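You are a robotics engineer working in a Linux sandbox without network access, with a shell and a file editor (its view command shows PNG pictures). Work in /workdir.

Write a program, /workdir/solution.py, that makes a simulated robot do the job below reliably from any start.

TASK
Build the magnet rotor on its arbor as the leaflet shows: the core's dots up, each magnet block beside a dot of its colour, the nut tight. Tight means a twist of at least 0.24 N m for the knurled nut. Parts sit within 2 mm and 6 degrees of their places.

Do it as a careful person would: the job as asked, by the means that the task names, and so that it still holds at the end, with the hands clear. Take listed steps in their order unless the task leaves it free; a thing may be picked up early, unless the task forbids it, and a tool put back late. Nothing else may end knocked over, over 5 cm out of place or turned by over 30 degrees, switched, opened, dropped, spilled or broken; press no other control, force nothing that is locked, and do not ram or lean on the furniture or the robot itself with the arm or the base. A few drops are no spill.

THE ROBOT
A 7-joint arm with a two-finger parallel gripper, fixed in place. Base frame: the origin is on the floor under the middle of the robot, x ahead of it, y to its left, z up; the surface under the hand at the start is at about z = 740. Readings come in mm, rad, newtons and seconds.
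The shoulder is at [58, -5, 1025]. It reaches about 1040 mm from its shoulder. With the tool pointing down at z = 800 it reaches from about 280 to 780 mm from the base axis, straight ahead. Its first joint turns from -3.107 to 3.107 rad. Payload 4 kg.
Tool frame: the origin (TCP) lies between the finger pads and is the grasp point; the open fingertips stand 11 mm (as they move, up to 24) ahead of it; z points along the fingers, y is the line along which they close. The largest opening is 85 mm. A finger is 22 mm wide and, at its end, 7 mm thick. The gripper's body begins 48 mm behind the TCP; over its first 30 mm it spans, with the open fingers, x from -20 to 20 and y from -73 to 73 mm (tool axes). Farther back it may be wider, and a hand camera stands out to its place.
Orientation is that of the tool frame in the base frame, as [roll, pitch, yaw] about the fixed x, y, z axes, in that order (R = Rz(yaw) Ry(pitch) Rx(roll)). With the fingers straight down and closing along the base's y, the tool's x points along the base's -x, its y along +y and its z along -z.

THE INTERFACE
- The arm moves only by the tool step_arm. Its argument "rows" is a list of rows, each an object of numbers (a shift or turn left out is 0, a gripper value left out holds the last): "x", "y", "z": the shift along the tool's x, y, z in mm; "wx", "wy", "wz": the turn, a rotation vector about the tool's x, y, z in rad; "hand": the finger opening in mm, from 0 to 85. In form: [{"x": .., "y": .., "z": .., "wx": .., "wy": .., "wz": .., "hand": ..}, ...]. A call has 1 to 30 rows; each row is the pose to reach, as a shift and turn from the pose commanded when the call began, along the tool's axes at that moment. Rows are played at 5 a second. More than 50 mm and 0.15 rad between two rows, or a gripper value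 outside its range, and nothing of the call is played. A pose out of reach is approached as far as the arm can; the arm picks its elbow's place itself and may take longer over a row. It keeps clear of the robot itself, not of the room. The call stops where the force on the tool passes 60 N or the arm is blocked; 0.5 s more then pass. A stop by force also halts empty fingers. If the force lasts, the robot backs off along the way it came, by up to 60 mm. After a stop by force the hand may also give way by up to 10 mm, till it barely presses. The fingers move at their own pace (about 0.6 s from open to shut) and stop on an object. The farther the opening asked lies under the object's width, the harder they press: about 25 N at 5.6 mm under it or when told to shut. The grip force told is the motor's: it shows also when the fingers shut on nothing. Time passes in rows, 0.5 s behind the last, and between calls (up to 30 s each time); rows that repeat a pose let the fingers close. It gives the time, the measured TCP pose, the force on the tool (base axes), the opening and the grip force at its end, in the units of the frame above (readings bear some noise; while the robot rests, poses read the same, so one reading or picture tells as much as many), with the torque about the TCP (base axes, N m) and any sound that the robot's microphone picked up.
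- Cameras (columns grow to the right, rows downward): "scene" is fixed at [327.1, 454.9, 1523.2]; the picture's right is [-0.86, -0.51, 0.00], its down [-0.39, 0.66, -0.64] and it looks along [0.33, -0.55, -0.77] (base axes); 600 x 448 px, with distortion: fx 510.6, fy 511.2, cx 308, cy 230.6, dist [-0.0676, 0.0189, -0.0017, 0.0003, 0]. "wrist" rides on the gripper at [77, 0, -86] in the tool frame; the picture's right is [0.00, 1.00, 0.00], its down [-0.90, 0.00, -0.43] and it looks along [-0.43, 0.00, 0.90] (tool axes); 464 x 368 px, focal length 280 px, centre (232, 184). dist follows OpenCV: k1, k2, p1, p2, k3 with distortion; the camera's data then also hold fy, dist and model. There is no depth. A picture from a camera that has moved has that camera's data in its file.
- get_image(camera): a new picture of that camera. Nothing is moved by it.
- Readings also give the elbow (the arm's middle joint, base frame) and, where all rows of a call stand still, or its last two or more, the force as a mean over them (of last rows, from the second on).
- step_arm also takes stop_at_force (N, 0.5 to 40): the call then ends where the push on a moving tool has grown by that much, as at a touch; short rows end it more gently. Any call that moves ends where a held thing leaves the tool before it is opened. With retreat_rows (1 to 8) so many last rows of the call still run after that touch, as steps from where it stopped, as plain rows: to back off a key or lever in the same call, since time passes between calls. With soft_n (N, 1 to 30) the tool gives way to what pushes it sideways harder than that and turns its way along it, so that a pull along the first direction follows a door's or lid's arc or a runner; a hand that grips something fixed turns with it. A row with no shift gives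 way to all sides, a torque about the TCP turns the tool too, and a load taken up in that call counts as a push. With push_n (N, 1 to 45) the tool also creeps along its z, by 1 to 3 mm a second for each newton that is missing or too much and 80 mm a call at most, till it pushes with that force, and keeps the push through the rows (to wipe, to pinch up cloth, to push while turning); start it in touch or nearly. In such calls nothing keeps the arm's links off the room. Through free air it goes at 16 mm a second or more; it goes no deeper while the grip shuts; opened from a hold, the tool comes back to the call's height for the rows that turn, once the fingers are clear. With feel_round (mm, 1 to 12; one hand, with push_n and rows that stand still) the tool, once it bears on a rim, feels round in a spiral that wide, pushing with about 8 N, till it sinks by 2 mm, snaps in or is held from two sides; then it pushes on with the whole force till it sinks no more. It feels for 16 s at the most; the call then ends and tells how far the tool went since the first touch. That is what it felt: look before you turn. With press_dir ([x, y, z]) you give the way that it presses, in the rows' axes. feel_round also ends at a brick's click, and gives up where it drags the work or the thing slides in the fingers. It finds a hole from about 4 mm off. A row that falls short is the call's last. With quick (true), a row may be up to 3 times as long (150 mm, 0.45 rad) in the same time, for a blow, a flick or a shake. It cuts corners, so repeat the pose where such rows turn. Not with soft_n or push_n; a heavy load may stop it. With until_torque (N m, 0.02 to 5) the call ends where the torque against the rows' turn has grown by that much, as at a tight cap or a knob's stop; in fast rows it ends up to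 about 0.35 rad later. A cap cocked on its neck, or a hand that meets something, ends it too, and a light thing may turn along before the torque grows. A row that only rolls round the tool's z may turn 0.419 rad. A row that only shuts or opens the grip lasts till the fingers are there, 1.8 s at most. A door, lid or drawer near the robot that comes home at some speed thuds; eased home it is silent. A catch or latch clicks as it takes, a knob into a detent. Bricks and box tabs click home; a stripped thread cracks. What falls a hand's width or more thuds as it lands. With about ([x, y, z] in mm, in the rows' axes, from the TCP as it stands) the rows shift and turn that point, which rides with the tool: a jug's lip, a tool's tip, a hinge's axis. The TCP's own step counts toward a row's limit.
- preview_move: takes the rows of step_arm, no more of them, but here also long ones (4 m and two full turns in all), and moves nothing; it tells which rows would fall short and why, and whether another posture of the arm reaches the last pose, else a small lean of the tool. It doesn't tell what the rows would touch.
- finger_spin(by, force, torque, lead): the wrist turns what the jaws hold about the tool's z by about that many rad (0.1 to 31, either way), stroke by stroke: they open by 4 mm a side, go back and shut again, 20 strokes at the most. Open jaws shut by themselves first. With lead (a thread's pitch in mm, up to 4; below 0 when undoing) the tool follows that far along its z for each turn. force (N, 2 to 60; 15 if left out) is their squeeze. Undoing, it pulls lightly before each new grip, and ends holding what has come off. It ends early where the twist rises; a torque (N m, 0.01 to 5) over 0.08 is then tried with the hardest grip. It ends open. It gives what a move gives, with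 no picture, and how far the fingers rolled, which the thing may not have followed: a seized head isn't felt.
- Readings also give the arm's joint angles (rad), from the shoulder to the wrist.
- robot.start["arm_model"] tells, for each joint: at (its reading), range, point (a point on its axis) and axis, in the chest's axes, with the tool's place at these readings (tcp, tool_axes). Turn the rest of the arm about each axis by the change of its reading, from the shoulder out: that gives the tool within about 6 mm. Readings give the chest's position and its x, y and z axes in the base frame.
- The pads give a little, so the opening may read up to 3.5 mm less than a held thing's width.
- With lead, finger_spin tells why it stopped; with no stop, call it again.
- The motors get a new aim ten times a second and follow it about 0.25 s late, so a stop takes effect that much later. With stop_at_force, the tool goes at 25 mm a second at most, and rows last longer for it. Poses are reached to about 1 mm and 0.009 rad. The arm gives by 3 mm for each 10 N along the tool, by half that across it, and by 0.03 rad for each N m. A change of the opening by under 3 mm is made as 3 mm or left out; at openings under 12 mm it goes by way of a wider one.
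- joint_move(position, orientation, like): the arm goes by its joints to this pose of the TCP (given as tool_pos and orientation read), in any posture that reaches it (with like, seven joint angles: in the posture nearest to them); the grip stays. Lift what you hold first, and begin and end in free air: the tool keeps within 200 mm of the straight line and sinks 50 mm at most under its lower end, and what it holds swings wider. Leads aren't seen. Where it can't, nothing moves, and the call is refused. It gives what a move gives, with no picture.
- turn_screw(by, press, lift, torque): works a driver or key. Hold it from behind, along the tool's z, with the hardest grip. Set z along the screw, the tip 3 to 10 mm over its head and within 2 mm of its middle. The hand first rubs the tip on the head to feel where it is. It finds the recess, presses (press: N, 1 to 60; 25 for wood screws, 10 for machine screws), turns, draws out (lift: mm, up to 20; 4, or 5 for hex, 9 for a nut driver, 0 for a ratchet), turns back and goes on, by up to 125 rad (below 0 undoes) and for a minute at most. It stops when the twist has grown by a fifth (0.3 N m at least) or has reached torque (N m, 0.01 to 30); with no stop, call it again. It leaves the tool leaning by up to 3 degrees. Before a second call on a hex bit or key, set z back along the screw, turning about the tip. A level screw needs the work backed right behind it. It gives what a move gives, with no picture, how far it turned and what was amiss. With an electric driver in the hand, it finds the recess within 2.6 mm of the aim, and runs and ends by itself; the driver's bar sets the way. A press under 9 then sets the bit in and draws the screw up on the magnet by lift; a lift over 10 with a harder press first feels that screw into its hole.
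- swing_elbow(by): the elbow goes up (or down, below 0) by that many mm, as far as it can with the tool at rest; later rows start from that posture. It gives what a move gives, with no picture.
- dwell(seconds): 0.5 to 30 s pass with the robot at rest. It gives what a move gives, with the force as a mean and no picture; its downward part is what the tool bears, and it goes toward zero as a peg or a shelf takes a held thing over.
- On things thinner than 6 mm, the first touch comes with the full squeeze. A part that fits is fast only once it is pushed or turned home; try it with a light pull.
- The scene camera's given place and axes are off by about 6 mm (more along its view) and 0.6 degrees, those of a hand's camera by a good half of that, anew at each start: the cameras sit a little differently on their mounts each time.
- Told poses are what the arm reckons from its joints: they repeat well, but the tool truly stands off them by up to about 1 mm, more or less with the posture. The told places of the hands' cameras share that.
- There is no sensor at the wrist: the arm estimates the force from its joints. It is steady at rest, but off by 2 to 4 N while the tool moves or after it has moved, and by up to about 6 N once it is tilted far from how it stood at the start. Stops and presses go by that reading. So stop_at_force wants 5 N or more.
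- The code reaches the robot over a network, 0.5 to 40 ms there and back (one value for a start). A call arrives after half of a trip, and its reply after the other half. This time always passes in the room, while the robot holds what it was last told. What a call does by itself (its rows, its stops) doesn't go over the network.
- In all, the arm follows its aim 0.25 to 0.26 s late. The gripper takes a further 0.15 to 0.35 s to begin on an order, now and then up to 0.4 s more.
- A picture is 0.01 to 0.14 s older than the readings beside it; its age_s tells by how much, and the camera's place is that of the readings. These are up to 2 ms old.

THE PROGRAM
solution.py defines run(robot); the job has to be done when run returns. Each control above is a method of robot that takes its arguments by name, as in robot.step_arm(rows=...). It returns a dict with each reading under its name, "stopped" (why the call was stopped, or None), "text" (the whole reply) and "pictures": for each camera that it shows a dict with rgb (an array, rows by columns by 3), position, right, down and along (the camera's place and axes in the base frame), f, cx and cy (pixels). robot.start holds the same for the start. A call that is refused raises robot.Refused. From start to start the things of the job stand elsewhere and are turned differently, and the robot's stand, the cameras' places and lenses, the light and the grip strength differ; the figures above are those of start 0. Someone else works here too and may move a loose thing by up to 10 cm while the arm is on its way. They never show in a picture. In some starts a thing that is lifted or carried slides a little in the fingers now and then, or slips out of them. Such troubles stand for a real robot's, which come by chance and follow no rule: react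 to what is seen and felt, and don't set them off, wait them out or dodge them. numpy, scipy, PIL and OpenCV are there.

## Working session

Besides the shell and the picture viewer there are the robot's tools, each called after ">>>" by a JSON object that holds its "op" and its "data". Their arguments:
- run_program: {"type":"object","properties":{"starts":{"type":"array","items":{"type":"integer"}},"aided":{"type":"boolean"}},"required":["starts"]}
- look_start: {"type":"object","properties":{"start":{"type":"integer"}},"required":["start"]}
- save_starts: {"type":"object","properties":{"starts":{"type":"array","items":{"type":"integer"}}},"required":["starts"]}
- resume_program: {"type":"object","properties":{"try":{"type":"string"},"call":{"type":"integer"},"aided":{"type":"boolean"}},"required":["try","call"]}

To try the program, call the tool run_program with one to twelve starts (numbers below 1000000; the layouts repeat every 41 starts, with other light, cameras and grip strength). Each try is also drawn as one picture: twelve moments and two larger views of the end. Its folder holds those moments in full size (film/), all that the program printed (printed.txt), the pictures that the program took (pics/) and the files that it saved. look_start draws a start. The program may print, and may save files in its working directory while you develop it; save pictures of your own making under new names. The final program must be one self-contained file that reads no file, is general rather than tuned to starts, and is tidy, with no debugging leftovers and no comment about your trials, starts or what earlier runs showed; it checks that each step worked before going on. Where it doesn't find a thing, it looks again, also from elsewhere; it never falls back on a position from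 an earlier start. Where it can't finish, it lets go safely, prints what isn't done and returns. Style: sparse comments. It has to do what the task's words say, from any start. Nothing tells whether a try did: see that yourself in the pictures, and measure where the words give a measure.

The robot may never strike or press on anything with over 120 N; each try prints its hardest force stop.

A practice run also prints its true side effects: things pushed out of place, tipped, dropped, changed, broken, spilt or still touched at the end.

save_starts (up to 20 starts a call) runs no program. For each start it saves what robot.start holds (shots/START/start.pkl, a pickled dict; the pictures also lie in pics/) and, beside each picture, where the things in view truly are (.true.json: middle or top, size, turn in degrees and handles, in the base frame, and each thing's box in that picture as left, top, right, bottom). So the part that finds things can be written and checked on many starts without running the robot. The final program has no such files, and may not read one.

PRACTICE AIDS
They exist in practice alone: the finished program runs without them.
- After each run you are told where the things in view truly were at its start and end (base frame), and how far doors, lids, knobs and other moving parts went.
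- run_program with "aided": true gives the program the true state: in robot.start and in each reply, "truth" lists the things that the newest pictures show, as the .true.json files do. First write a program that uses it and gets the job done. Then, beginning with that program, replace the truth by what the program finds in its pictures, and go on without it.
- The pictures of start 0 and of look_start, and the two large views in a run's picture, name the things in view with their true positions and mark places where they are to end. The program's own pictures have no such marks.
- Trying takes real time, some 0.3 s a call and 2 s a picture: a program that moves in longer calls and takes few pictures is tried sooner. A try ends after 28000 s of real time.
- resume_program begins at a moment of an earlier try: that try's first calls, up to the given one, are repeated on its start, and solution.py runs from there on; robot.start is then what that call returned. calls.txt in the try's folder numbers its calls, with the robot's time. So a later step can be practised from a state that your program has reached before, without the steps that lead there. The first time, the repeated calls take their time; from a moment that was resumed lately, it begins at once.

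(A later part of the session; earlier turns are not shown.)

View /workdir/runs/019_start36/film.png

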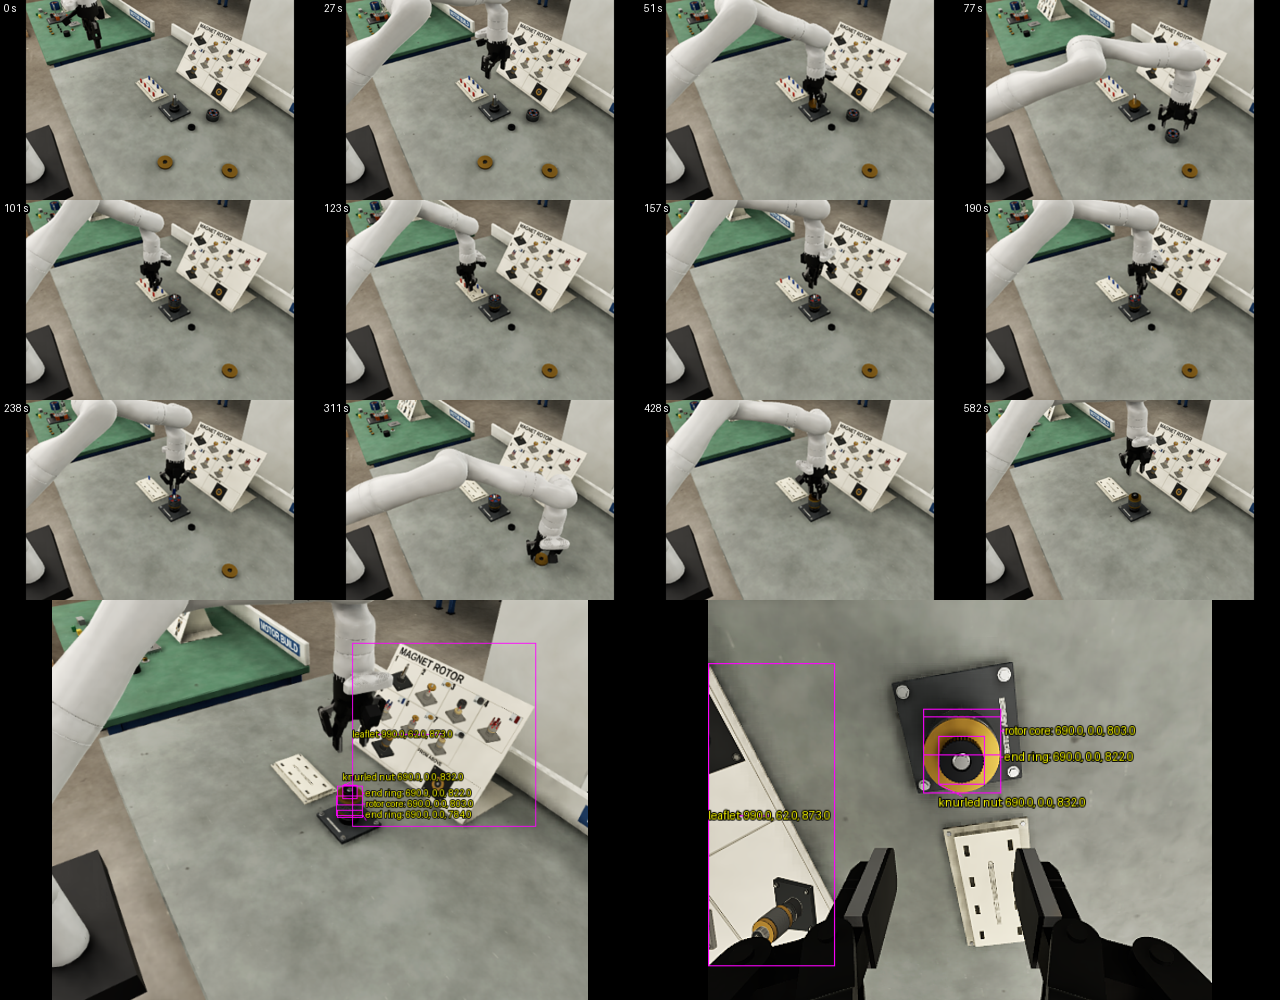

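```bash
cd /workdir && cat src/g_bench.py src/h_grasps.py
```

```text
# ---------------------------------------------------------------- what stands on the bench

class Thing:
    """A loose part that the hand's camera has measured."""

    def __init__(self, kind, frame):
        if kind != 'core' and frame[2, 2] < 0:
            frame = frame @ pose(turn=np.pi * X)
        self.kind, self.pose = kind, upright(frame[:3, 3], yaw_of(frame)) if stands(frame) else frame

    def body(self):
        return apply(self.pose, hull_of(self.kind))


# A place where a part may be; a rough one wants a look from afar first. The doubt counts like distance.
Hint = namedtuple('Hint', 'kind point doubt')
FINE, UNSEEN, ROUGH = 0, 250, 260


class Bench:
    def __init__(self, start):
        self.reach = Reach(start)
        self.plate = self.leaflet = self.core = None
        self.things, self.hints, self.tried, self.pockets, self.feet = [], [], [], [], []
        self.built, self.filled, self.lost_at = SHOULDER, set(), {}

    @property
    def table(self):
        return TABLE_GUESS if self.plate is None else self.plate[2, 3]

    def on_arbor(self, height):
        return self.plate @ upright(Z * height)

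    def parts(self, kind):
        return [thing for thing in self.things if thing.kind == kind]

    def open_slots(self, colour):
        return [slot for slot in range(8) if slot_colour(slot) == colour and slot not in self.filled]

    def pocket_of(self, frame):
        return next((pocket for pocket in self.pockets if norm((pocket - frame)[:3, 3]) < 5 and stands(frame)), None)

    def on_table(self, thing):
        return stands(thing.pose) and thing.body()[:, 2].min() < self.table + 2.5

    def stands_free(self, thing):
        """Whether a ring, core or nut stands on the table, clear of what it could lean on."""
        fixed = [solid(body) for body in self.arbor_bodies() + self.tray_bodies()]
        return self.on_table(thing) and distance_to(fixed, thing.pose[:3, 3]) > RADIUS[thing.kind] + 4

    # -- bodies

    def rotor_bodies(self):
        bodies = [cylinder(15, PLATE_TOP, SHOULDER), cylinder(10, SHOULDER, KEY_TOP), cylinder(6.5, KEY_TOP, STUD_TOP)]
        bodies += [cylinder(29.5, SHOULDER, self.built)] * (self.built > SHOULDER)
        return [apply(self.plate, body) for body in bodies]

    def arbor_bodies(self):
        if self.plate is None:
            return []
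        bolts = [corners((-5, 5), (-5, 5), (0, PLATE_TOP + 6)) + at for at in corners((-46, 46), (-46, 46), [0])]
        base = [corners((-55, 55), (-55, 55), (0, PLATE_TOP)), cylinder(23, 0, PLATE_TOP + 7)]
        return [apply(self.plate, body) for body in base + bolts] + self.rotor_bodies()

    def leaflet_bodies(self):
        return [] if self.leaflet is None else [apply(self.leaflet, LEAFLET)]

    def tray_bodies(self):
        foot = -TRAY_FLOOR - BLOCK[2]
        layers = [corners((-11, 11), (-20, 20), (foot, foot + TRAY_TOP)),
                  corners((-23, 23), (-27, 27), (foot, foot + TRAY_FLOOR))]
        return [np.concatenate([apply(pocket, layer) for pocket in self.pockets]) for layer in layers if self.pockets]

    def colour_bodies(self):
        """What shows red or blue and is no loose block."""
        bodies = self.leaflet_bodies() + [thing.body() for thing in self.parts('core')]
        if self.core is not None:
            bodies += [apply(self.core, cylinder(3, 14, 15) + DOT_RADIUS * spokes(angle)) for angle in SLOT_ANGLES]
            bodies += [apply(slot_pose(self.core, slot), corners((-3, 3), (-7.5, 7.5), (14, 15)))
                       for slot in self.filled]
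        return bodies

    def solids(self, skip=None, arbor=True):
        bodies = [thing.body() for thing in self.things if thing is not skip]
        bodies += self.leaflet_bodies() + self.tray_bodies() + self.arbor_bodies() * arbor
        return [solid(body) for body in bodies] or [np.array([[0, 0, 1, -self.table]])]

    def has_room(self, kind, frames, overlap):
        """For each pose of a loose part, whether it reaches less deep than this into table and plate."""
        points = apply(inv(self.plate) @ frames, hull_of(kind))
        in_plate = np.minimum(55 - np.abs(points[..., :2]).max(-1), PLATE_TOP - points[..., 2])
        return np.maximum(in_plate, -points[..., 2]).max(-1) < overlap

    # -- room for the hand

    def clearance(self, frames, gap, solids, load=()):
        """For each tool pose, how far hand, arm and load stay from the solids."""
        spheres = np.r_[hand_spheres(gap), np.c_[np.reshape(load, (-1, 3)), np.zeros(len(load))]]
        links = self.reach.posture(frames)[2]
        centres = np.concatenate([apply(frames, spheres[:, :3]), links], 1)
        radii = np.r_[spheres[:, 3], np.full(links.shape[1], 50)]
        over_table = np.where(radii > 10, centres[..., 2] - self.table, np.inf)
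        return (np.minimum(distance_to(solids, centres), over_table) - radii).min(1)

    def strain(self, frames, gap, solids, least=2.0):
        """A cost for each tool pose; infinite where it is out of reach or comes too near to something."""
        fine, roll, _ = self.reach.posture(frames)
        fine &= np.abs(roll) < ROLL_LIMIT
        room = np.full(len(frames), -np.inf)
        room[fine] = self.clearance(frames[fine], gap, solids)
        return np.where(room > least, np.maximum(25 - room, 0) ** 2 / 40 + (roll / 2) ** 4, np.inf)

    def strain_along(self, frames, shifts, gap, solids, least=2.0):
        return np.max([self.strain(pose(shift) @ frames, gap, solids, least) for shift in shifts], 0)

    def lookout(self, point, distance, gap, yaw):
        """A free pose, with about this yaw, from which the hand points at point."""
        solids, turns = self.solids(), both_ways(np.pi, 0.25)
        for extra in (0, 40, 100, 180):
            frames = np.array([tool_pose(point + Z * (distance + extra), yaw + turn) for turn in turns])
            frames = self.reach.all_leant(frames, np.tile(point, (len(turns), 1)))
            cost = 3 * self.strain(frames, gap, solids) + 4 * np.abs(turns)
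            if cost.min() < 18:
                return frames[cost.argmin()]
        raise Trouble('there is no free place to look from')

    def lifted(self, stations, gap, load):
        """The stations, each raised as far as the things under it demand; None if there is no way over them."""
        frames, rises = poses_at(stations), np.r_[0:120:6, 120:360:20]
        tips = corners((-11, 11), (-gap / 2, gap / 2), [fingertip(gap)])
        lowest = apply(frames, np.r_[tips, np.reshape(load, (-1, 3))])[..., 2].min(1)
        height = (38 if self.parts('core') else 20) if len(load) else TRAVEL_HEIGHT
        frames[:, 2, 3] += np.maximum(self.table + height - lowest, 0)
        grid = np.concatenate([pose(Z * rise) @ frames for rise in rises])
        grid = self.reach.all_leant(grid, grid[:, :3, 3])
        room = self.clearance(grid, gap, self.solids(), load).reshape(len(rises), -1)
        ramp = 3.0 * np.arange(len(frames))
        blocked = room < np.clip(np.minimum(room[0, 0] + ramp, room[0, -1] + ramp[::-1]) - 1, 3, 12)
        if blocked[-1].any():
            return None
        level = frames[:, 2, 3] + np.where(blocked, np.roll(rises, -1)[:, None], 0).max(0)
        level = maximum_filter1d(level, 3)
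        frames[:, 2, 3] = np.minimum(np.maximum.accumulate(level), np.maximum.accumulate(level[::-1])[::-1])
        return np.array([self.reach.split(frame, station[6] - self.reach.bearing(station))
                         for frame, station in zip(self.reach.all_leant(frames, frames[:, :3, 3]), stations)])

    def route(self, start, end, roll, gap, load=()):
        """Tool poses from start to end; a load is carried as low as is safe."""
        first, last = self.reach.split(start, roll), self.reach.split(end, self.reach.posture(end[None])[1][0])
        if norm((last - first)[:2]) < 8 and norm((last - first)[3:]) < 0.15:
            return straight(start, end, 20)
        ways = []
        for detour in [np.zeros(3), *(70 * spokes(around(6))), *(150 * spokes(around(6)))]:
            line_of_travel = np.array([first, (first + last) / 2 + np.r_[detour, 0, 0, 0, 0], last])
            stations = even_steps(line_of_travel, 14)
            if len(load):
                stations[1:-1, 2] = min(first[2], last[2])
            stations = self.lifted(stations, gap, load)
            if stations is not None:
                ways.append((stations[:, 2].max() - max(first[2], last[2]) + norm(detour) / 4, stations))
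                if ways[-1][0] < 70:
                    break
        if not ways:
            raise Trouble('there is no free way for the hand')
        stations = min(ways, key=lambda way: way[0])[1]
        return list(poses_at(np.r_[even_steps(np.array([first, stations[0]]), 15)[1:],
                                   even_steps(np.r_[stations, [last]], 26 if len(load) else 38)[1:]]))

    def free_places(self, near):
        """Free places on the table, among those where things have stood, in easy reach; the best first."""
        feet = np.concatenate(self.arbor_bodies() + self.leaflet_bodies() + self.tray_bodies() + self.feet)
        places = self.plate[:3, 3] + corners(both_ways(320, 20), both_ways(320, 20), [0])
        border = ConvexHull(feet[:, :2]).equations
        outside = (places[:, :2] @ border[:, :2].T + border[:, 2]).max(1)
        room = np.minimum(distance_to(self.solids(), places + 2 * Z), 80) - np.maximum(outside, 0)
        level = np.array([tool_pose(place + Z * 85, self.reach.bearing(place)) for place in places])
        usable = (room > 35) & (outside < 30) & self.reach.posture(level)[0]
        return places[usable][np.argsort((norm(places - near, axis=1) / 10 - room)[usable])]

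    # -- what the cameras show

    def add(self, thing):
        self.things = [other for other in self.things if norm((other.pose - thing.pose)[:3, 3]) > 4] + [thing]
        if self.on_table(thing):
            self.feet.append(thing.body())
        self.hints = [hint for hint in self.hints
                      if hint.kind != thing.kind or norm(hint.point[:2] - thing.pose[:2, 3]) > 30]

    def suspect(self, kind, point, doubt):
        point = np.r_[point[:2], self.table]
        known = any(hint.kind == kind and norm(hint.point - point) < 30 and hint.doubt <= doubt
                    for hint in self.hints + self.tried)
        if not known and norm(point - self.plate[:3, 3]) < 600 and norm(point[:2]) > 280:
            self.hints.append(Hint(kind, point, doubt))

    def take_hint(self, kind):
        """The likeliest hint at a part of this kind, or None."""
        near = self.lost_at.get(kind, self.plate[:3, 3])
        order = [(hint.doubt + norm((hint.point - near)[:2]), k) for k, hint in enumerate(self.hints)
                 if hint.kind == kind]
        if not order:
            return None
        self.tried.append(self.hints.pop(min(order)[1]))
        return self.tried[-1]

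    def lose(self, kind, point, doubt=ROUGH):
        """Notes that a part has got away from about this point."""
        self.lost_at[kind] = point
        self.hints, self.tried = [[hint for hint in hints if hint.kind != kind] for hints in (self.hints, self.tried)]
        self.suspect(kind, point, doubt)

    def forget(self, thing, doubt):
        self.things.remove(thing)
        self.lose(thing.kind, thing.pose[:3, 3], doubt)

    def remeasure(self, view, thing):
        """The thing's pose if the view shows it about where it was, or None."""
        if not stands(thing.pose):
            return confirm(view, thing.kind, thing.pose)
        if thing.kind in RADIUS:
            return measure_part(view.without(self.rotor_bodies()[2:3], 1), thing.kind, thing.pose)
        pocket = self.pocket_of(thing.pose)
        if pocket is None:
            return measure_block(view, thing.kind, thing.pose, -2, turn=0.05)
        return measure_block(view, thing.kind, pocket, TRAY_TOP - TRAY_FLOOR - BLOCK[2] + 3, turn=0.002)

    def confirm(self, view, thing):
        """Like remeasure, for a view in which the fingers hide much of the thing."""
        frame = self.remeasure(view, thing) if thing.kind in COLOURS else None
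        return confirm(view, thing.kind, thing.pose) if frame is None else frame

    def note(self, view):
        """Brings the things and hints up to date with what a view from the hand shows."""
        clear = view.without(self.arbor_bodies() + self.leaflet_bodies())
        for thing in list(self.things):
            if thing.kind in COLOURS:
                stale = clear.sees(thing.body()).all() and not shows_colour(view, thing.kind, thing.pose)
            else:
                stale = self.stands_free(thing) and clear.sees(apply(thing.pose, 1.3 * hull_of(thing.kind))).all()
            if stale:
                self.forget(thing, ROUGH)
        centre = view.at_height(view.centre, self.table)
        half = min(1.3 * norm(centre - view.pose[:3, 3]), 420)
        for spotter in SPOTTERS:
            rest = clear.without([thing.body() for thing in self.things])
            for spot in spot_parts(rest, spotter, centre, half):
                if all(apart(thing.pose, spot.pose) > 30 for thing in self.things if thing.kind in RADIUS):
                    frame = measure_part(clear, spot.kind, spot.pose) if spotter is not SPOTTERS[-1] else None
                    if frame is None or not self.stands_free(Thing(spot.kind, frame)):
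                        far = norm((spot.pose - view.pose)[:3, 3]) > 330
                        self.suspect(spot.kind, spot.pose[:3, 3], ROUGH if far else FINE)
                    else:
                        self.add(Thing(spot.kind, frame))
        self.note_colours(view, FINE)

    def note_colours(self, view, doubt):
        view = view.without(self.colour_bodies() + [thing.body() for thing in self.things if thing.kind in COLOURS],
                            4 if doubt else 2)
        for colour in COLOURS:
            for spot in spot_blocks(view, colour, self.table + 15):
                self.suspect(colour, spot.pose[:3, 3], doubt)

    def note_scene(self, view):
        """Adds the places where the scene camera seems to show loose parts."""
        clear = view.without(self.arbor_bodies() + self.leaflet_bodies() + [thing.body() for thing in self.things])
        for spotter in SPOTTERS:
            for spot in spot_parts(clear, spotter, self.plate[:3, 3], 600)[:3]:
                self.suspect(spot.kind, spot.pose[:3, 3], ROUGH)
        self.note_colours(view.without(self.rotor_bodies()), ROUGH)

    def note_tray(self, view):
        """Takes the rows of standing blocks in this view for the tray's pockets."""
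        view = view.without(self.colour_bodies() + self.arbor_bodies())
        level = self.table + TRAY_FLOOR + BLOCK[2]
        blocks = [Thing(colour, measure_block(view, colour, upright([*spot.pose[:2, 3], level]), -2))
                  for colour in COLOURS for spot in spot_blocks(view, colour, level + 3)]
        pairs = [(a, b) for a, b in itertools.combinations([block for block in blocks if block.pose is not None], 2)
                 if a.kind == b.kind and 30 < apart(a.pose, b.pose) < 200]
        ways = np.array([np.exp(2j * heading((a.pose - b.pose)[:, 3])) for a, b in pairs])
        alike = max((np.abs(ways - way) < 0.08 for way in ways), key=np.sum, default=ways)
        for block in blocks:
            if alike.sum() >= 4 and any(block in pair for pair in itertools.compress(pairs, alike)):
                block.pose = upright(block.pose[:3, 3], np.angle(ways[alike].sum()) / 2 + np.pi / 2)
                if self.pocket_of(block.pose) is None:
                    self.pockets.append(block.pose)
                    self.add(block)

    def locate(self, views, kind, near):
        """The pose of a part that lies in any way about near, or None."""
        others = [thing.body() for thing in self.things]
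        if kind in COLOURS:
            views = [view.without(others + self.colour_bodies()) for view in views]
            centre = colour_centre(views, kind, near)
            if centre is None:
                return None
            span = both_ways(3, 1.5)
            tries = [(centre + corners(span, span, span), centre[2] < self.table + self.built - 5)]
        else:
            views, span = [view.without(others) for view in views], both_ways(48, 4)
            tries = [(near + corners(span, span, (1, 9, 17)), True)]
            if norm(near - self.plate[:3, 3]) < 90:
                tries.append((self.plate[:3, 3] + corners(span[4:-4], span[4:-4], self.built + np.r_[1, 9]), False))
        for places, below in tries:
            frame = locate([view.without(self.rotor_bodies() * bool(below)) for view in views], kind, places,
                           lambda frames, overlap: self.has_room(kind, frames, overlap))
            if frame is not None:
                afloat = apply(frame, hull_of(kind))[:, 2].min() - self.table
                return shifted(frame, -Z * afloat * (kind in COLOURS and afloat < 3.5))
        return None


# ---------------------------------------------------------------- grasps

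# What a grasp allows: to put the part in, or only to lay it on the table in one of three ways.
DIRECT, UPRIGHT, ON_SIDE, INVERTED, USELESS = range(5)
# The way is the direction in which the hand comes and goes.
Plan = namedtuple('Plan', 'thing grasp width way stage')


def opening_for(kind, width):
    return width + (12 if kind in COLOURS else 16)


def rests(kind, closing):
    """The stages and poses in which a part, held along this line of its frame, can lie on the origin."""
    closing = np.round(closing) if kind in COLOURS else unit(closing * [1, 1, 0])
    first = X if closing[2] else Z
    found = []
    for up in first, np.cross(closing, first), np.cross(first, closing), -first:
        stage = ON_SIDE if not up[2] else INVERTED if kind == 'core' and up[2] < 0 else UPRIGHT
        found.append((stage, pose(Z * (hull_of(kind) @ up).max(), np.array([closing, np.cross(up, closing), up]))))
    return sorted(found, key=lambda rest: rest[0])


def steepness(tools):
    return np.arccos(np.clip(-tools[..., 2, 2], -1, 1))


def stays_above(tools, gap, margin):
    """Whether the hand points down enough in these poses and keeps above the height 0."""
    spheres = hand_spheres(gap)
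    bulk = spheres[spheres[:, 3] > 10]
    tips = apply(tools, corners((-11, 11), [0], [fingertip(gap)]))
    return ((steepness(tools) < STEEPEST) & (tips[..., 2].min(-1) > margin)
            & ((apply(tools, bulk[:, :3])[..., 2] - bulk[:, 3]).min(-1) > 4 + margin))


def standing_grasp(thing, yaw, pitch):
    """The tool pose that takes an upright part; the pitch is about the line along which the fingers close."""
    turn = rotation(Z * yaw) @ DOWN @ rotation(Y * pitch)
    slope = turn[2, 0]
    pad = np.array([np.clip(-35 * slope, -7, 7) * (thing.kind in RADIUS), 0, fingertip(WIDTH[thing.kind])])
    above_foot = {'ring': 2, 'nut': 2, 'core': 12}.get(thing.kind, 20.5) + (11 - abs(pad[0])) * abs(slope)
    return pose(thing.pose[:3, 3] + Z * (above_foot - HEIGHT[thing.kind] / 2) - turn @ pad, turn)


def grasps_across(thing, line_in_part):
    """Grasps that close along this line of a fallen part: their poses, width, stages and costs."""
    kind, closing = thing.kind, thing.pose[:3, :3] @ line_in_part
    if kind in COLOURS:
        width, half = 2 * BLOCK @ np.abs(line_in_part), BLOCK * (1 - np.abs(line_in_part))
        patch = corners(*[np.arange(0.5 - h, h) if h else [0] for h in half])
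        worth = 1 / 30
    else:
        width, patch = WIDTH[kind], corners([0], [0], np.linspace(-0.5, 0.5, 24) * HEIGHT[kind])
        worth = 1 / 24
    down = unit(closing * closing[2] - Z)
    level = np.column_stack([np.cross(closing, down), closing, down])
    pitch, along, rise = corners(both_ways(1, 0.1), both_ways(18, 3), (0.4, 2, 4, 7, 10, 14, 18, 22)).T
    grasps = np.repeat(np.eye(4)[None], len(pitch), 0)
    grasps[:, :3, :3] = level @ Rotation.from_rotvec(pitch[:, None] * Y).as_matrix()
    grasps[:, :3, 3] = thing.pose[:3, 3] + along[:, None] * level[:, 0] - fingertip(width) * grasps[:, :3, 2]
    tips = apply(grasps, np.concatenate([corners((-11, 11), (-gap / 2 - 7, gap / 2 + 7), [fingertip(gap)])
                                         for gap in (width, opening_for(kind, width))]))[..., 2].min(1)
    grasps[:, :3, 3] += ((thing.body()[:, 2].min() + rise - tips) / down[2])[:, None] * down
    grips = inv(grasps) @ thing.pose
    on_pad = apply(grips, patch)
    touched = (np.abs(on_pad[..., 0]) < 11) & (np.abs(on_pad[..., 2] - fingertip(width) + 12) < 12)
    hold = np.minimum(touched.sum(1) * worth, 1)
    off_centre = norm(touched @ patch, axis=1) / np.maximum(touched.sum(1), 1)
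    # A block that is taken by its ends twists out of a grasp that is shallow or off its middle.
    shallow = np.maximum(4.5 - (np.ptp(thing.body()[:, 2]) - rise), 0)
    risk = 12 * (1 - hold) + (3 if kind in COLOURS and width > 20 else 0.3) * off_centre + 5 * shallow
    stages, costs = np.full(len(grasps), USELESS), np.zeros(len(grasps))
    for stage, rest in rests(kind, line_in_part)[::-1]:
        tools = rest @ inv(grips)
        usable = stays_above(tools, width, 3 if stage == UPRIGHT and HEIGHT[kind] > 20 else 0.2) & (hold > 0.35)
        stages[usable], costs[usable] = stage, 10 * steepness(tools[usable]) ** 2
    return grasps, width, stages, costs + 10 * steepness(grasps) ** 2 + risk


def plan_standing(bench, thing, goals, way):
    kind, yaw = thing.kind, yaw_of(thing.pose)
    gap = opening_for(kind, WIDTH[kind])
    yaws, pitches = corners(yaw + around(2 if kind in COLOURS else 36), both_ways(0.8, 0.04)).T
    grasps = np.array([standing_grasp(thing, *option) for option in zip(yaws, pitches)])
    cost = bench.strain_along(grasps, np.outer((0, 18, 36), way), gap, bench.solids(thing), least=1)
    cost += 20 * np.abs(pitches) + (kind == 'ring') * 2 * np.abs(np.sin(yaws - yaw))
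    direct, solids = np.full(len(grasps), np.inf), bench.solids(thing, arbor=False)
    for k in np.flatnonzero(np.isfinite(cost) & (np.abs(pitches) < (0.21 if kind in COLOURS else 0.01))):
        tools = goals @ inv(thing.pose) @ grasps[k]
        direct[k] = cost[k] + bench.strain_along(tools, np.outer((0, 65), Z), gap, solids).min()
    for stage, costs in (DIRECT, direct), (UPRIGHT, cost):
        if np.isfinite(costs.min()):
            return Plan(thing, grasps[costs.argmin()], WIDTH[kind], way, stage)
    return None


def plan_fallen(bench, thing, way):
    up = thing.pose[2, :3]
    lines = np.r_[np.eye(3), -np.eye(3)] if thing.kind in COLOURS else spokes(heading(up) + np.pi / 2 + around(12))
    options = [grasps_across(thing, line_in_part) for line_in_part in lines if abs(line_in_part @ up) < 0.75]
    solids, best = bench.solids(thing), (np.inf, None)
    for stage in UPRIGHT, ON_SIDE, INVERTED:
        for grasps, width, stages, costs in options:
            chosen = np.flatnonzero(stages == stage)
            chosen = chosen[np.argsort(costs[chosen])[:4000 // len(options)]]
            gap, closing = opening_for(thing.kind, width), grasps[0, :3, 1]
            aside = unit(way - closing * (closing @ way))
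            chosen = chosen[np.isfinite(bench.strain(grasps[chosen], gap, solids, least=-0.3))]
            cost = costs[chosen] + bench.strain_along(grasps[chosen], np.outer((6, 18, 36, 55), aside), gap, solids,
                                                      least=0.5)
            if cost.min(initial=np.inf) < best[0]:
                best = cost.min(), Plan(thing, grasps[chosen[cost.argmin()]], width, aside, stage)
        if best[1]:
            break
    return best[1]


def plan_grasp(bench, thing, goals):
    """The grasp that brings a part nearest to one of the goals, or None."""
    outward = (thing.pose - bench.plate)[:3, 3]
    under_rotor = 15 < norm(outward[:2]) < 45 and outward[2] < SHOULDER < bench.built
    way = unit(outward * [1, 1, 0]) + 0.3 * Z if under_rotor else Z
    return (stands(thing.pose) and plan_standing(bench, thing, goals, way)) or plan_fallen(bench, thing, way)


def plan_rest(bench, kind, grip, width, near, goals):
    """Where to lay a held part down, if possible so that the next grasp is a better one."""
    places, solids, makeshift = bench.free_places(near)[::3][:40], bench.solids(), None
    for stage, rest in rests(kind, grip[1, :3]):
        if not len(places) or not stays_above(rest @ inv(grip), width, -1):
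            continue
        choices = []
        for yaw in around(16):
            frames = np.array([upright(place, yaw) @ rest for place in places])
            cost = bench.strain_along(frames @ inv(grip), np.outer((0, 50), Z), opening_for(kind, width), solids)
            cost += np.arange(len(places)) / 4
            choices += [(cost.min(), frames[cost.argmin()])] * bool(np.isfinite(cost.min()))
        for _, frame in sorted(choices, key=lambda choice: choice[0]):
            plan = plan_grasp(bench, Thing(kind, frame), goals)
            if plan and plan.stage < stage:
                return frame
            makeshift = frame if makeshift is None else makeshift
    if makeshift is None:
        raise Trouble(f'there is no place to lay the {NAMES[kind]} down')
    return makeshift
```

```bash
cd /workdir && cat src/a_geometry.py src/b_vision.py
```

```text
"""Builds the magnet rotor: end ring, core, red blocks, blue blocks, end ring, nut."""
import copy
import itertools
import re
from collections import namedtuple
from contextlib import suppress

import cv2
import numpy as np
from numpy.linalg import inv, norm
from scipy.ndimage import gaussian_filter1d, maximum_filter1d
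from scipy.spatial import ConvexHull
from scipy.spatial.transform import Rotation

# Lengths are in mm. A part's frame lies in its middle, z along its axis, x toward its keyway.
TABLE_GUESS = 740.0
RADIUS = {'ring': 28.0, 'core': 29.0, 'nut': 15.4}
BORE = {'ring': 7.65, 'core': 7.95, 'nut': 6.6}
WIDTH = {'ring': 55.0, 'core': 58.0, 'nut': 31.0, 'red': 14.0, 'blue': 14.0}
HEIGHT = {'ring': 8.0, 'core': 30.0, 'nut': 12.0, 'red': 30.0, 'blue': 30.0}
NAMES = {'ring': 'end ring', 'core': 'core', 'nut': 'nut', 'red': 'red block', 'blue': 'blue block'}
BLOCK = np.array([2.5, 7.0, 15.0])
COLOURS = ('red', 'blue')
SLOT_RADIUS, DOT_RADIUS = 22.2, 15.4
SLOT_ANGLES = np.pi / 8 + np.pi / 4 * np.arange(8)
# Heights on the arbor, above the table.
PLATE_TOP, SHOULDER, KEY_TOP, STUD_TOP = 10.0, 40.0, 82.0, 100.0
CORE_TOP = SHOULDER + HEIGHT['ring'] + HEIGHT['core']
TRAY_FLOOR, TRAY_TOP = 4.0, 14.0
# The leaflet faces its own +x; its origin is the middle of its front edge.
LEAFLET = np.array([[x, y, z] for x, z in ((0, 0), (-143, 265), (-193, 0)) for y in (-210, 210)], float)
NUT_PITCH = 1.0
# Twists in N m: what the task demands, what is asked of the nut as proof, and what is tried for.
TIGHT, PROOF_TORQUE, FULL_TORQUE = 0.24, 0.29, 0.45

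X, Y, Z = np.eye(3)


class Trouble(Exception):
    """A step did not work."""


class Missing(Trouble):
    """No part of a kind was found that the fingers can take."""


def rotation(vector):
    return cv2.Rodrigues(np.asarray(vector, float))[0]


def rotation_vector(matrix):
    return Rotation.from_matrix(matrix[:3, :3]).as_rotvec()


def pose(position=(0, 0, 0), turn=(0, 0, 0)):
    result = np.eye(4)
    result[:3, :3] = turn if np.ndim(turn) == 2 else rotation(turn)
    result[:3, 3] = position
    return result


def upright(position, yaw=0.0):
    return pose(position, Z * yaw)


def shifted(frame, shift):
    return pose(frame[:3, 3] + shift, frame[:3, :3])


def nudged(frame, step, axes=np.eye(3)):
    """The frame shifted by step[:3] and turned about its origin by step[3:6], both along axes."""
    return pose(frame[:3, 3] + axes @ step[:3], rotation(axes @ step[3:6]) @ frame[:3, :3])


def offset(start, end):
    """The step with which nudged() leads from start to end."""
    return np.r_[end[:3, 3] - start[:3, 3], rotation_vector(end @ inv(start))]


def apply(frame, points):
    return np.asarray(points, float) @ np.swapaxes(frame[..., :3, :3], -1, -2) + (
        frame[:3, 3] if frame.ndim == 2 else frame[..., None, :3, 3])


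def heading(vector):
    return float(np.arctan2(vector[1], vector[0]))


def yaw_of(frame):
    return heading(frame[:3, 0])


def tilt_of(frame):
    return float(np.arccos(np.clip(frame[2, 2], -1, 1)))


def stands(frame):
    return tilt_of(frame) < 0.06


def apart(a, b):
    """The level distance between two frames."""
    return float(norm(a[:2, 3] - b[:2, 3]))


def wrap(angle):
    return (angle + np.pi) % (2 * np.pi) - np.pi


def unit(vectors):
    return vectors / np.maximum(norm(vectors, axis=-1, keepdims=True), 1e-9)


def spokes(angles):
    angles = np.asarray(angles, float)
    return np.stack([np.cos(angles), np.sin(angles), np.zeros_like(angles)], -1)


def around(count):
    return np.arange(count) * 2 * np.pi / count


def both_ways(limit, step):
    count = int(round(limit / step))
    return np.arange(-count, count + 1) * step


def cylinder(radius, bottom, top):
    return np.concatenate([radius * spokes(around(16)) + Z * z for z in (bottom, top)])


def corners(*spans):
    return np.array(list(itertools.product(*spans)), float)


def hull_of(kind):
    if kind in COLOURS:
        return corners(*[(-h, h) for h in BLOCK])
    return cylinder(RADIUS[kind], -HEIGHT[kind] / 2, HEIGHT[kind] / 2)


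def slot_colour(slot):
    return COLOURS[slot % 2]


def fingertip(gap):
    """How far the fingertips stand ahead of the TCP at this opening."""
    return float(np.interp(gap, [14, 30, 42, 55, 70, 85], [24.2, 23.4, 22.1, 19.9, 16.3, 10.8]))


# ---------------------------------------------------------------- pictures

GREY = np.array([1, 1, 1]) / 3
BRASS = np.array([1, 0.15, -0.95])
TINT = {'red': np.array([1, -0.5, -0.5]), 'blue': np.array([-0.8, -0.2, 1])}
ANY = np.zeros(3)


def sample(image, uv):
    flat = np.clip(uv, -1e4, 1e4).reshape(-1, 2).astype(np.float32)
    count = len(flat)
    flat = np.concatenate([flat, np.zeros((-count % 1024, 2), np.float32)]).reshape(-1, 1024, 2)
    values = cv2.remap(image, flat, None, cv2.INTER_LINEAR, borderMode=cv2.BORDER_REPLICATE)
    return values.reshape((-1,) + image.shape[2:])[:count].reshape(uv.shape[:-1] + image.shape[2:])


class View:
    """A white-balanced pinhole picture with its camera's pose and a mask of what is covered."""

    def __init__(self, picture):
        rgb = np.asarray(picture['rgb'], np.float32)
        self.f, self.centre = picture['f'], np.array([picture['cx'], picture['cy']], float)
        if picture.get('dist') is not None:
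            lens, ideal = [np.array([[self.f, 0, self.centre[0]], [0, fy, self.centre[1]], [0, 0, 1]])
                           for fy in (picture.get('fy', self.f), self.f)]
            maps = cv2.initUndistortRectifyMap(lens, np.asarray(picture['dist'], float), None, ideal,
                                               rgb.shape[1::-1], cv2.CV_32FC1)
            rgb = cv2.remap(rgb, *maps, cv2.INTER_LINEAR, borderMode=cv2.BORDER_REPLICATE)
        some = rgb[::4, ::4].reshape(-1, 3)
        plain = some[(some.min(1) > 60) & (some.max(1) < 250) & (np.ptp(some, axis=1) < 0.3 * some.max(1))]
        cast = np.median(plain / plain.mean(1, keepdims=True), 0) if len(plain) > 200 else np.ones(3)
        self.rgb = (rgb / cast).astype(np.float32)
        axes = np.column_stack([picture['right'], picture['down'], picture['along']])
        self.pose = pose(picture['position'], Rotation.from_matrix(axes).as_matrix())
        self.open = np.zeros(rgb.shape[:2], np.float32)
        self.open[3:-3, 3:-3] = 1
        self.frame = self.open.copy()
        self.tool = None

    def pixels(self, points):
        """Where points given in the camera's frame appear."""
        return points[..., :2] / np.maximum(points[..., 2:], 1.0) * self.f + self.centre

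    def project(self, points):
        return self.pixels(apply(inv(self.pose), points))

    def at_height(self, uv, z):
        ray = self.pose[:3, :3] @ np.append((uv - self.centre) / self.f, 1)
        return self.pose[:3, 3] + ray * (z - self.pose[2, 3]) / min(ray[2], -1e-3)

    def shape(self, points):
        """The mask of the convex body with these corners."""
        uv = np.clip(self.project(points), -5000, 5000).round().astype(np.int32)
        return cv2.fillConvexPoly(np.zeros(self.open.shape, np.uint8), cv2.convexHull(uv), 1)

    def without(self, bodies, margin=2):
        """This view with the convex bodies masked out."""
        view = copy.copy(self)
        for body in bodies:
            view.open = view.open * (1 - cv2.dilate(self.shape(body), np.ones((2 * margin + 1,) * 2, np.uint8)))
        return view

    def brightened(self):
        """This view with its dark tones spread out."""
        view = copy.copy(self)
        view.rgb = 16 * np.sqrt(np.maximum(self.rgb, 0) + 4)
        return view

    def sees(self, points):
        return sample(self.open, self.project(points)) > 0.99

    def from_above(self, centre, half, step):
        """The picture as it falls on the level plane through centre: colours, mask and points."""
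        span = np.arange(-half, half + step / 2, step)
        points = centre + np.stack([*np.meshgrid(span, span), np.zeros((len(span),) * 2)], -1)
        uv = self.project(points)
        return sample(self.rgb, uv), (sample(self.open, uv) > 0.99).astype(np.float32), points


# ---------------------------------------------------------------- outlines of the parts

# Points on edges, the edges' directions, the side on which a colour channel is higher, that channel.
Outline = namedtuple('Outline', 'points along rising channel')


def outline(points, along, rising, channel, keep=True):
    fields = [np.broadcast_to(np.asarray(field, float), np.shape(points))
              for field in (points, along, rising, channel)]
    keep = np.broadcast_to(keep, len(points))
    return Outline(*[field[keep] for field in fields])


def joined(outlines):
    return Outline(*map(np.concatenate, zip(*outlines)))


def placed(frame, edge):
    turn = frame[:3, :3].T
    return Outline(apply(frame, edge.points), edge.along @ turn, edge.rising @ turn, edge.channel)


def circle(centre, radius, angles, outward, channel, keep=True):
    radial = spokes(angles)
    return outline(centre + radius * radial, np.cross(Z, radial), outward * radial, channel, keep)


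def line(start, end, count, rising, channel):
    return outline(np.linspace(start, end, count), unit(np.subtract(end, start)), rising, channel)


def rectangle(half_x, half_y, counts, inset, outward, channel):
    sides = []
    for s in (1, -1):
        sides += [line([s * half_x, inset - half_y, 0], [s * half_x, half_y - inset, 0], counts[1],
                       outward * s * X, channel),
                  line([inset - half_x, s * half_y, 0], [half_x - inset, s * half_y, 0], counts[0],
                       outward * s * Y, channel)]
    return joined(sides)


def wall_shown(eye, radius, height, angles):
    """The apparent height of a cylinder's wall at these angles, as an angle; below 0 where it faces away."""
    sight = eye - radius * spokes(angles)
    return height * np.sum(sight * spokes(angles), 1) / np.sum(sight ** 2, 1)


def keyway(top, channel):
    return joined([line([8.2, s * 2.1, top], [9.4, s * 2.1, top], 4, s * Y, channel) for s in (1, -1)]
                  + [line([10.1, -1.2, top], [10.1, 1.2, top], 4, X, channel)])


def plain_ring_outline(eye):
    angles, radius = around(48), RADIUS['ring']
    wall = wall_shown(eye, radius, 8, angles)
    return joined([circle(4 * Z, radius, angles, -1, BRASS, (wall < 0.002) | (wall > 0.008)),
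                   circle(-4 * Z, radius, angles, -1, BRASS, wall > 0.008),
                   circle(4 * Z, BORE['ring'], np.linspace(0.5, 2 * np.pi - 0.5, 22), 1, BRASS)])


def ring_outline(eye):
    return joined([plain_ring_outline(eye), keyway(4, BRASS)])


def core_face(eye, filled=()):
    angles = around(40)
    parts = [circle(15 * Z, RADIUS['core'], angles, -1, GREY, wall_shown(eye, 29, 30, angles) > 0.02)]
    for slot, angle in enumerate(SLOT_ANGLES):
        parts.append(circle(15 * Z + DOT_RADIUS * spokes(angle), 2.5, around(8), -1, TINT[slot_colour(slot)]))
        if slot not in filled:
            parts.append(placed(upright(15 * Z + SLOT_RADIUS * spokes(angle), angle),
                                rectangle(2.62, 7.12, (3, 6), 1.1, 1, GREY)))
    return joined(parts)


def core_outline(eye):
    return joined([core_face(eye), keyway(15, GREY),
                   circle(15 * Z, BORE['core'], np.linspace(0.5, 2 * np.pi - 0.5, 18), 1, GREY)])


def nut_outline(eye):
    angles, radius = around(40), RADIUS['nut']
    wall, bore = wall_shown(eye, radius, 12, angles), wall_shown(eye, BORE['nut'], 12, angles)
    return joined([circle(6 * Z, radius, angles, 1, GREY, wall < 0),
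                   circle(-6 * Z, radius, angles, 1, GREY, wall > 0),
                   circle(6 * Z, radius - 0.3, angles, -1, GREY, wall > 0.02),
                   circle(6 * Z, BORE['nut'], angles[::2], 1, GREY, bore[::2] < 0),
                   circle(6 * Z, BORE['nut'], angles[::2], 1, ANY, bore[::2] > 0)])


def drum_outline(eye, kind):
    """A ring, core or nut from any side: its silhouette, and the rim and bore of the face that shows."""
    radius, half, angles = RADIUS[kind], HEIGHT[kind] / 2, around(28)
    channel = {'ring': BRASS, 'core': ANY, 'nut': -GREY}[kind]
    wall, parts = wall_shown(eye, radius, 1, angles) > 0, []
    for s in (1, -1):
        face = s * eye[2] > half
        parts += [circle(s * half * Z, radius, angles, -1, channel, wall != face),
                  circle(s * half * Z, radius, angles, -1, ANY, wall & face),
                  circle(s * half * Z, BORE[kind], angles[::2], 1, ANY, s * unit(eye)[2] > 0.5)]
        if norm(eye[:2]) > 0.7 * norm(eye):
            side = spokes(heading(eye) + s * np.arccos(min(radius / norm(eye[:2]), 1)))
            parts.append(line(radius * side + (1 - half) * Z, radius * side + (half - 1) * Z, 6, -side, channel))
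    return joined(parts)


def block_outline(eye, channel=ANY, lowest=-BLOCK[2]):
    """A block's silhouette and its near edges, as far as they lie above the height lowest."""
    rounding, parts = 1.25, []
    for axis in range(3):
        along, first, second = np.roll(np.eye(3), -axis, 0)
        for s, t in itertools.product((1, -1), repeat=2):
            faces = np.array([s * first, t * second])
            middle = faces.sum(0) * (BLOCK - rounding)
            shown = faces @ (eye - middle) > 0
            half = BLOCK[axis] - 1.5
            points = middle + np.linspace(-half, half, int(half) + 3)[:, None] * along
            outward = unit(np.cross(along, eye - middle))
            outward *= np.sign(outward @ faces.sum(0))
            if shown.sum() == 1:
                parts.append(outline(points + rounding * outward, along, -outward, channel))
            elif shown.all() and (faces @ unit(eye - middle)).min() > 0.2:
                parts.append(outline(points + rounding * unit(faces.sum(0)), along, outward, ANY))
    edge = joined(parts)
    return outline(*edge, edge.points[:, 2] > lowest - 0.5)


def plate_outline(eye):
    """The arbor's base plate and its four washers; the origin is on the table."""
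    parts = []
    for angle in around(4):
        side = upright((0, 0, 0), angle)
        seen_from = apply(inv(side), eye)
        if seen_from[0] < 52:
            parts.append(placed(side, line([54.75, -46, PLATE_TOP], [54.75, 46, PLATE_TOP], 14, X, GREY)))
        washer = np.array([45.85, 45.85, PLATE_TOP + 1.5])
        across = np.abs(spokes(around(20)) @ unit(seen_from - washer)) < 0.3
        parts.append(placed(side, circle(washer, 5.95, around(20), -1, GREY, across)))
    return joined(parts)


def pad_outline(gap):
    """The light strips on the sides of the wide open finger pads, in the tool's frame."""
    parts = []
    for s in (1, -1):
        inner, outer = s * (gap / 2 + 1.3), s * (gap / 2 + 6.6)
        parts += [line([11, inner, -24], [11, inner, 5], 14, s * Y, GREY),
                  line([11, outer, -23], [11, outer, -4], 10, -s * Y, GREY),
                  line([11, inner + 1.2 * s, -26.3], [11, outer - 1.2 * s, -26.3], 6, Z, GREY),
                  line([11, inner + s, 7.5], [11, outer - s, 7.5], 6, Z, ANY)]
    return joined(parts)


def leaflet_outline(eye):
    a, b, c, d = LEAFLET[:4]
    return joined([line(p + 0.06 * (q - p), q + 0.06 * (p - q), 12, unit(inward), GREY)
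                   for p, q, inward in ((a, b, c - a), (c, d, a - c), (a, c, Y), (b, d, -Y))])


def any_outline(kind):
    return lambda eye: drum_outline(eye, kind) if kind in RADIUS else block_outline(eye, TINT[kind])


PLAIN_OUTLINES = {'ring': plain_ring_outline, 'core': core_face, 'nut': nut_outline}
KEYED_OUTLINES = {'ring': ring_outline, 'core': core_outline, 'nut': nut_outline}


# ---------------------------------------------------------------- fitting outlines to pictures

def edge_pixels(view, frame, edge):
    """Pixels and rising normals of an outline; frame (one or many) is its pose in the camera's frame."""
    uv = view.pixels(apply(frame, edge.points))
    along = unit(view.pixels(apply(frame, edge.points + 0.2 * edge.along)) - uv)
    normal = np.stack([along[..., 1], -along[..., 0]], -1)
    side = np.sum(normal * (view.pixels(apply(frame, edge.points + 0.2 * edge.rising)) - uv), -1, keepdims=True)
    return uv, np.where(side < 0, -normal, normal)


def rise(change, channel):
    return np.where(channel.any(-1), np.sum(change * channel, -1), norm(change, axis=-1) * 0.58)


def edge_scores(view, frames, edge, width=1.2, full=20.0, held=False):
    """For each pose, how well the picture shows the outline there, from -1 to 1."""
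    uv, normal = edge_pixels(view, inv(view.pose) @ np.asarray(frames), edge)
    image = cv2.GaussianBlur(view.rgb, (0, 0), max(0.3, width / 2))
    step = rise(sample(image, uv + width * normal) - sample(image, uv - width * normal), edge.channel)
    seen = sample(view.frame if held else view.open, uv) > 0.99
    return np.sum(np.tanh(step / full) * seen, -1) / np.maximum(seen.sum(-1), 0.6 * len(edge.points))


def best_pose(view, frames, make_outline, **options):
    frames = np.asarray(frames)
    edge = make_outline(apply(inv(frames[len(frames) // 2]), view.pose[:3, 3]))
    scores = edge_scores(view, frames, edge, **options)
    return frames[scores.argmax()], scores.max()


def find_edges(view, frame, edge, reach, held):
    """Searches across an outline for the picture's edges: their pixels, normals and weights."""
    uv, normal = edge_pixels(view, frame, edge)
    steps = np.arange(-reach - 1.5, reach + 1.6, 0.5)
    along = normal[:, None, ::-1] * [1, -1]
    track = uv[:, None] + steps[:, None] * normal[:, None]
    profile = sum(sample(view.rgb, track + side * along) for side in (-0.6, 0, 0.6)) / 3
    slope = rise(2 * gaussian_filter1d(profile, 1.1, axis=1, order=1), edge.channel[:, None])
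    middle, before, after = slope[:, 1:-1], slope[:, :-2], slope[:, 2:]
    peaks = (middle >= before) & (middle > after) & (np.abs(steps[1:-1]) <= reach + 0.5)
    merit = np.where(peaks, middle, 0) * np.exp(-0.5 * (steps[1:-1] / reach) ** 2)
    row, k = np.arange(len(uv)), merit.argmax(1)
    a, b, c = before[row, k], middle[row, k], after[row, k]
    offset = steps[k + 1] + 0.25 * (a - c) / np.minimum(a - 2 * b + c, -1e-6)
    weight = np.clip((b - 1.5) / 8, 0, 1) * peaks[row, k]
    seen = sample(view.frame if held else view.open, uv) > 0.99
    return (uv + np.clip(offset, -reach - 1, reach + 1)[:, None] * normal)[seen], normal[seen], weight[seen], seen


def adjust(sightings, spread, reaches, start=None):
    """Finds the numbers x, about 0 within spread, that lay the outlines best on the pictures.

    sightings(x) lists (view, pose in the camera's frame, outline maker, held). Returns x and,
    for each sighting, the share of its outline that the picture confirms.
    """
    spread = np.append(spread, 0.2)
    x = np.zeros(len(spread)) if start is None else np.append(start, 0)
    for reach in reaches:
        marks = []
        for view, frame, make_outline, held in sightings(x[:-1]):
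            edge = make_outline(inv(frame)[:3, 3])
            uv, normal, weight, seen = find_edges(view, frame, edge, reach, held)
            marks.append((edge.points[seen], uv, normal, weight))

        def misses(values):
            # The last number is how far blur moves every edge toward its dark side.
            return np.concatenate([np.sum((view.pixels(apply(frame, points)) - uv) * normal, 1) - values[-1]
                                   for (view, frame, _, _), (points, uv, normal, _)
                                   in zip(sightings(values[:-1]), marks)])

        weights = np.concatenate([mark[3] for mark in marks])
        miss = misses(x)
        slopes = np.column_stack([(misses(x + step) - miss) * 100 for step in np.diag(spread / 100)])
        change = np.zeros(len(x))
        for tolerance in np.array([1, 0.5, 0.3, 0.2, 0.2]) * reach:
            trust = weights / (1 + ((miss + slopes @ change) / tolerance) ** 2) / 0.4 ** 2
            change = np.linalg.solve(slopes.T @ (trust[:, None] * slopes) + np.eye(len(x)),
                                     -slopes.T @ (trust * miss) - x / spread)
        x = x + change * spread
    good = np.split((np.abs(misses(x)) < 0.7) & (weights > 0.1), np.cumsum([len(mark[3]) for mark in marks])[:-1])
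    return x[:-1], [share.sum() / max(len(share), 16) for share in good]


def fit(view, frame, make_outline, spread, reaches=(4, 2.5, 1.5, 1.5), axes=np.eye(3), held=False, start=None):
    """Refines one pose; gives it and the confirmed share of its outline."""
    to_camera = inv(view.pose)
    if start is not None:
        start = np.r_[axes.T @ (start[:3, 3] - frame[:3, 3]), axes.T @ rotation_vector(start @ inv(frame))]
    step, shares = adjust(lambda x: [(view, to_camera @ nudged(frame, x, axes), make_outline, held)],
                          np.maximum(spread, 1e-4), reaches, start)
    return nudged(frame, step, axes), shares[0]


def fit_all(views, frame, make_outline, spread, reaches):
    """Refines one pose by several views; gives it and the confirmed share of its outline in each."""
    step, shares = adjust(lambda x: [(view, inv(view.pose) @ nudged(frame, x), make_outline, False) for view in views],
                          np.maximum(spread, 1e-4), reaches)
    return nudged(frame, step), shares


def poses_near(frame, xs=(0,), ys=(0,), zs=(0,), yaws=(0,)):
    turned = np.array([nudged(frame, np.r_[0, 0, 0, 0, 0, yaw]) for yaw in yaws])
    shifts = corners(xs, ys, zs)
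    frames = np.repeat(turned[None], len(shifts), 0)
    frames[..., :3, 3] += shifts[:, None]
    return frames.reshape(-1, 4, 4)
```

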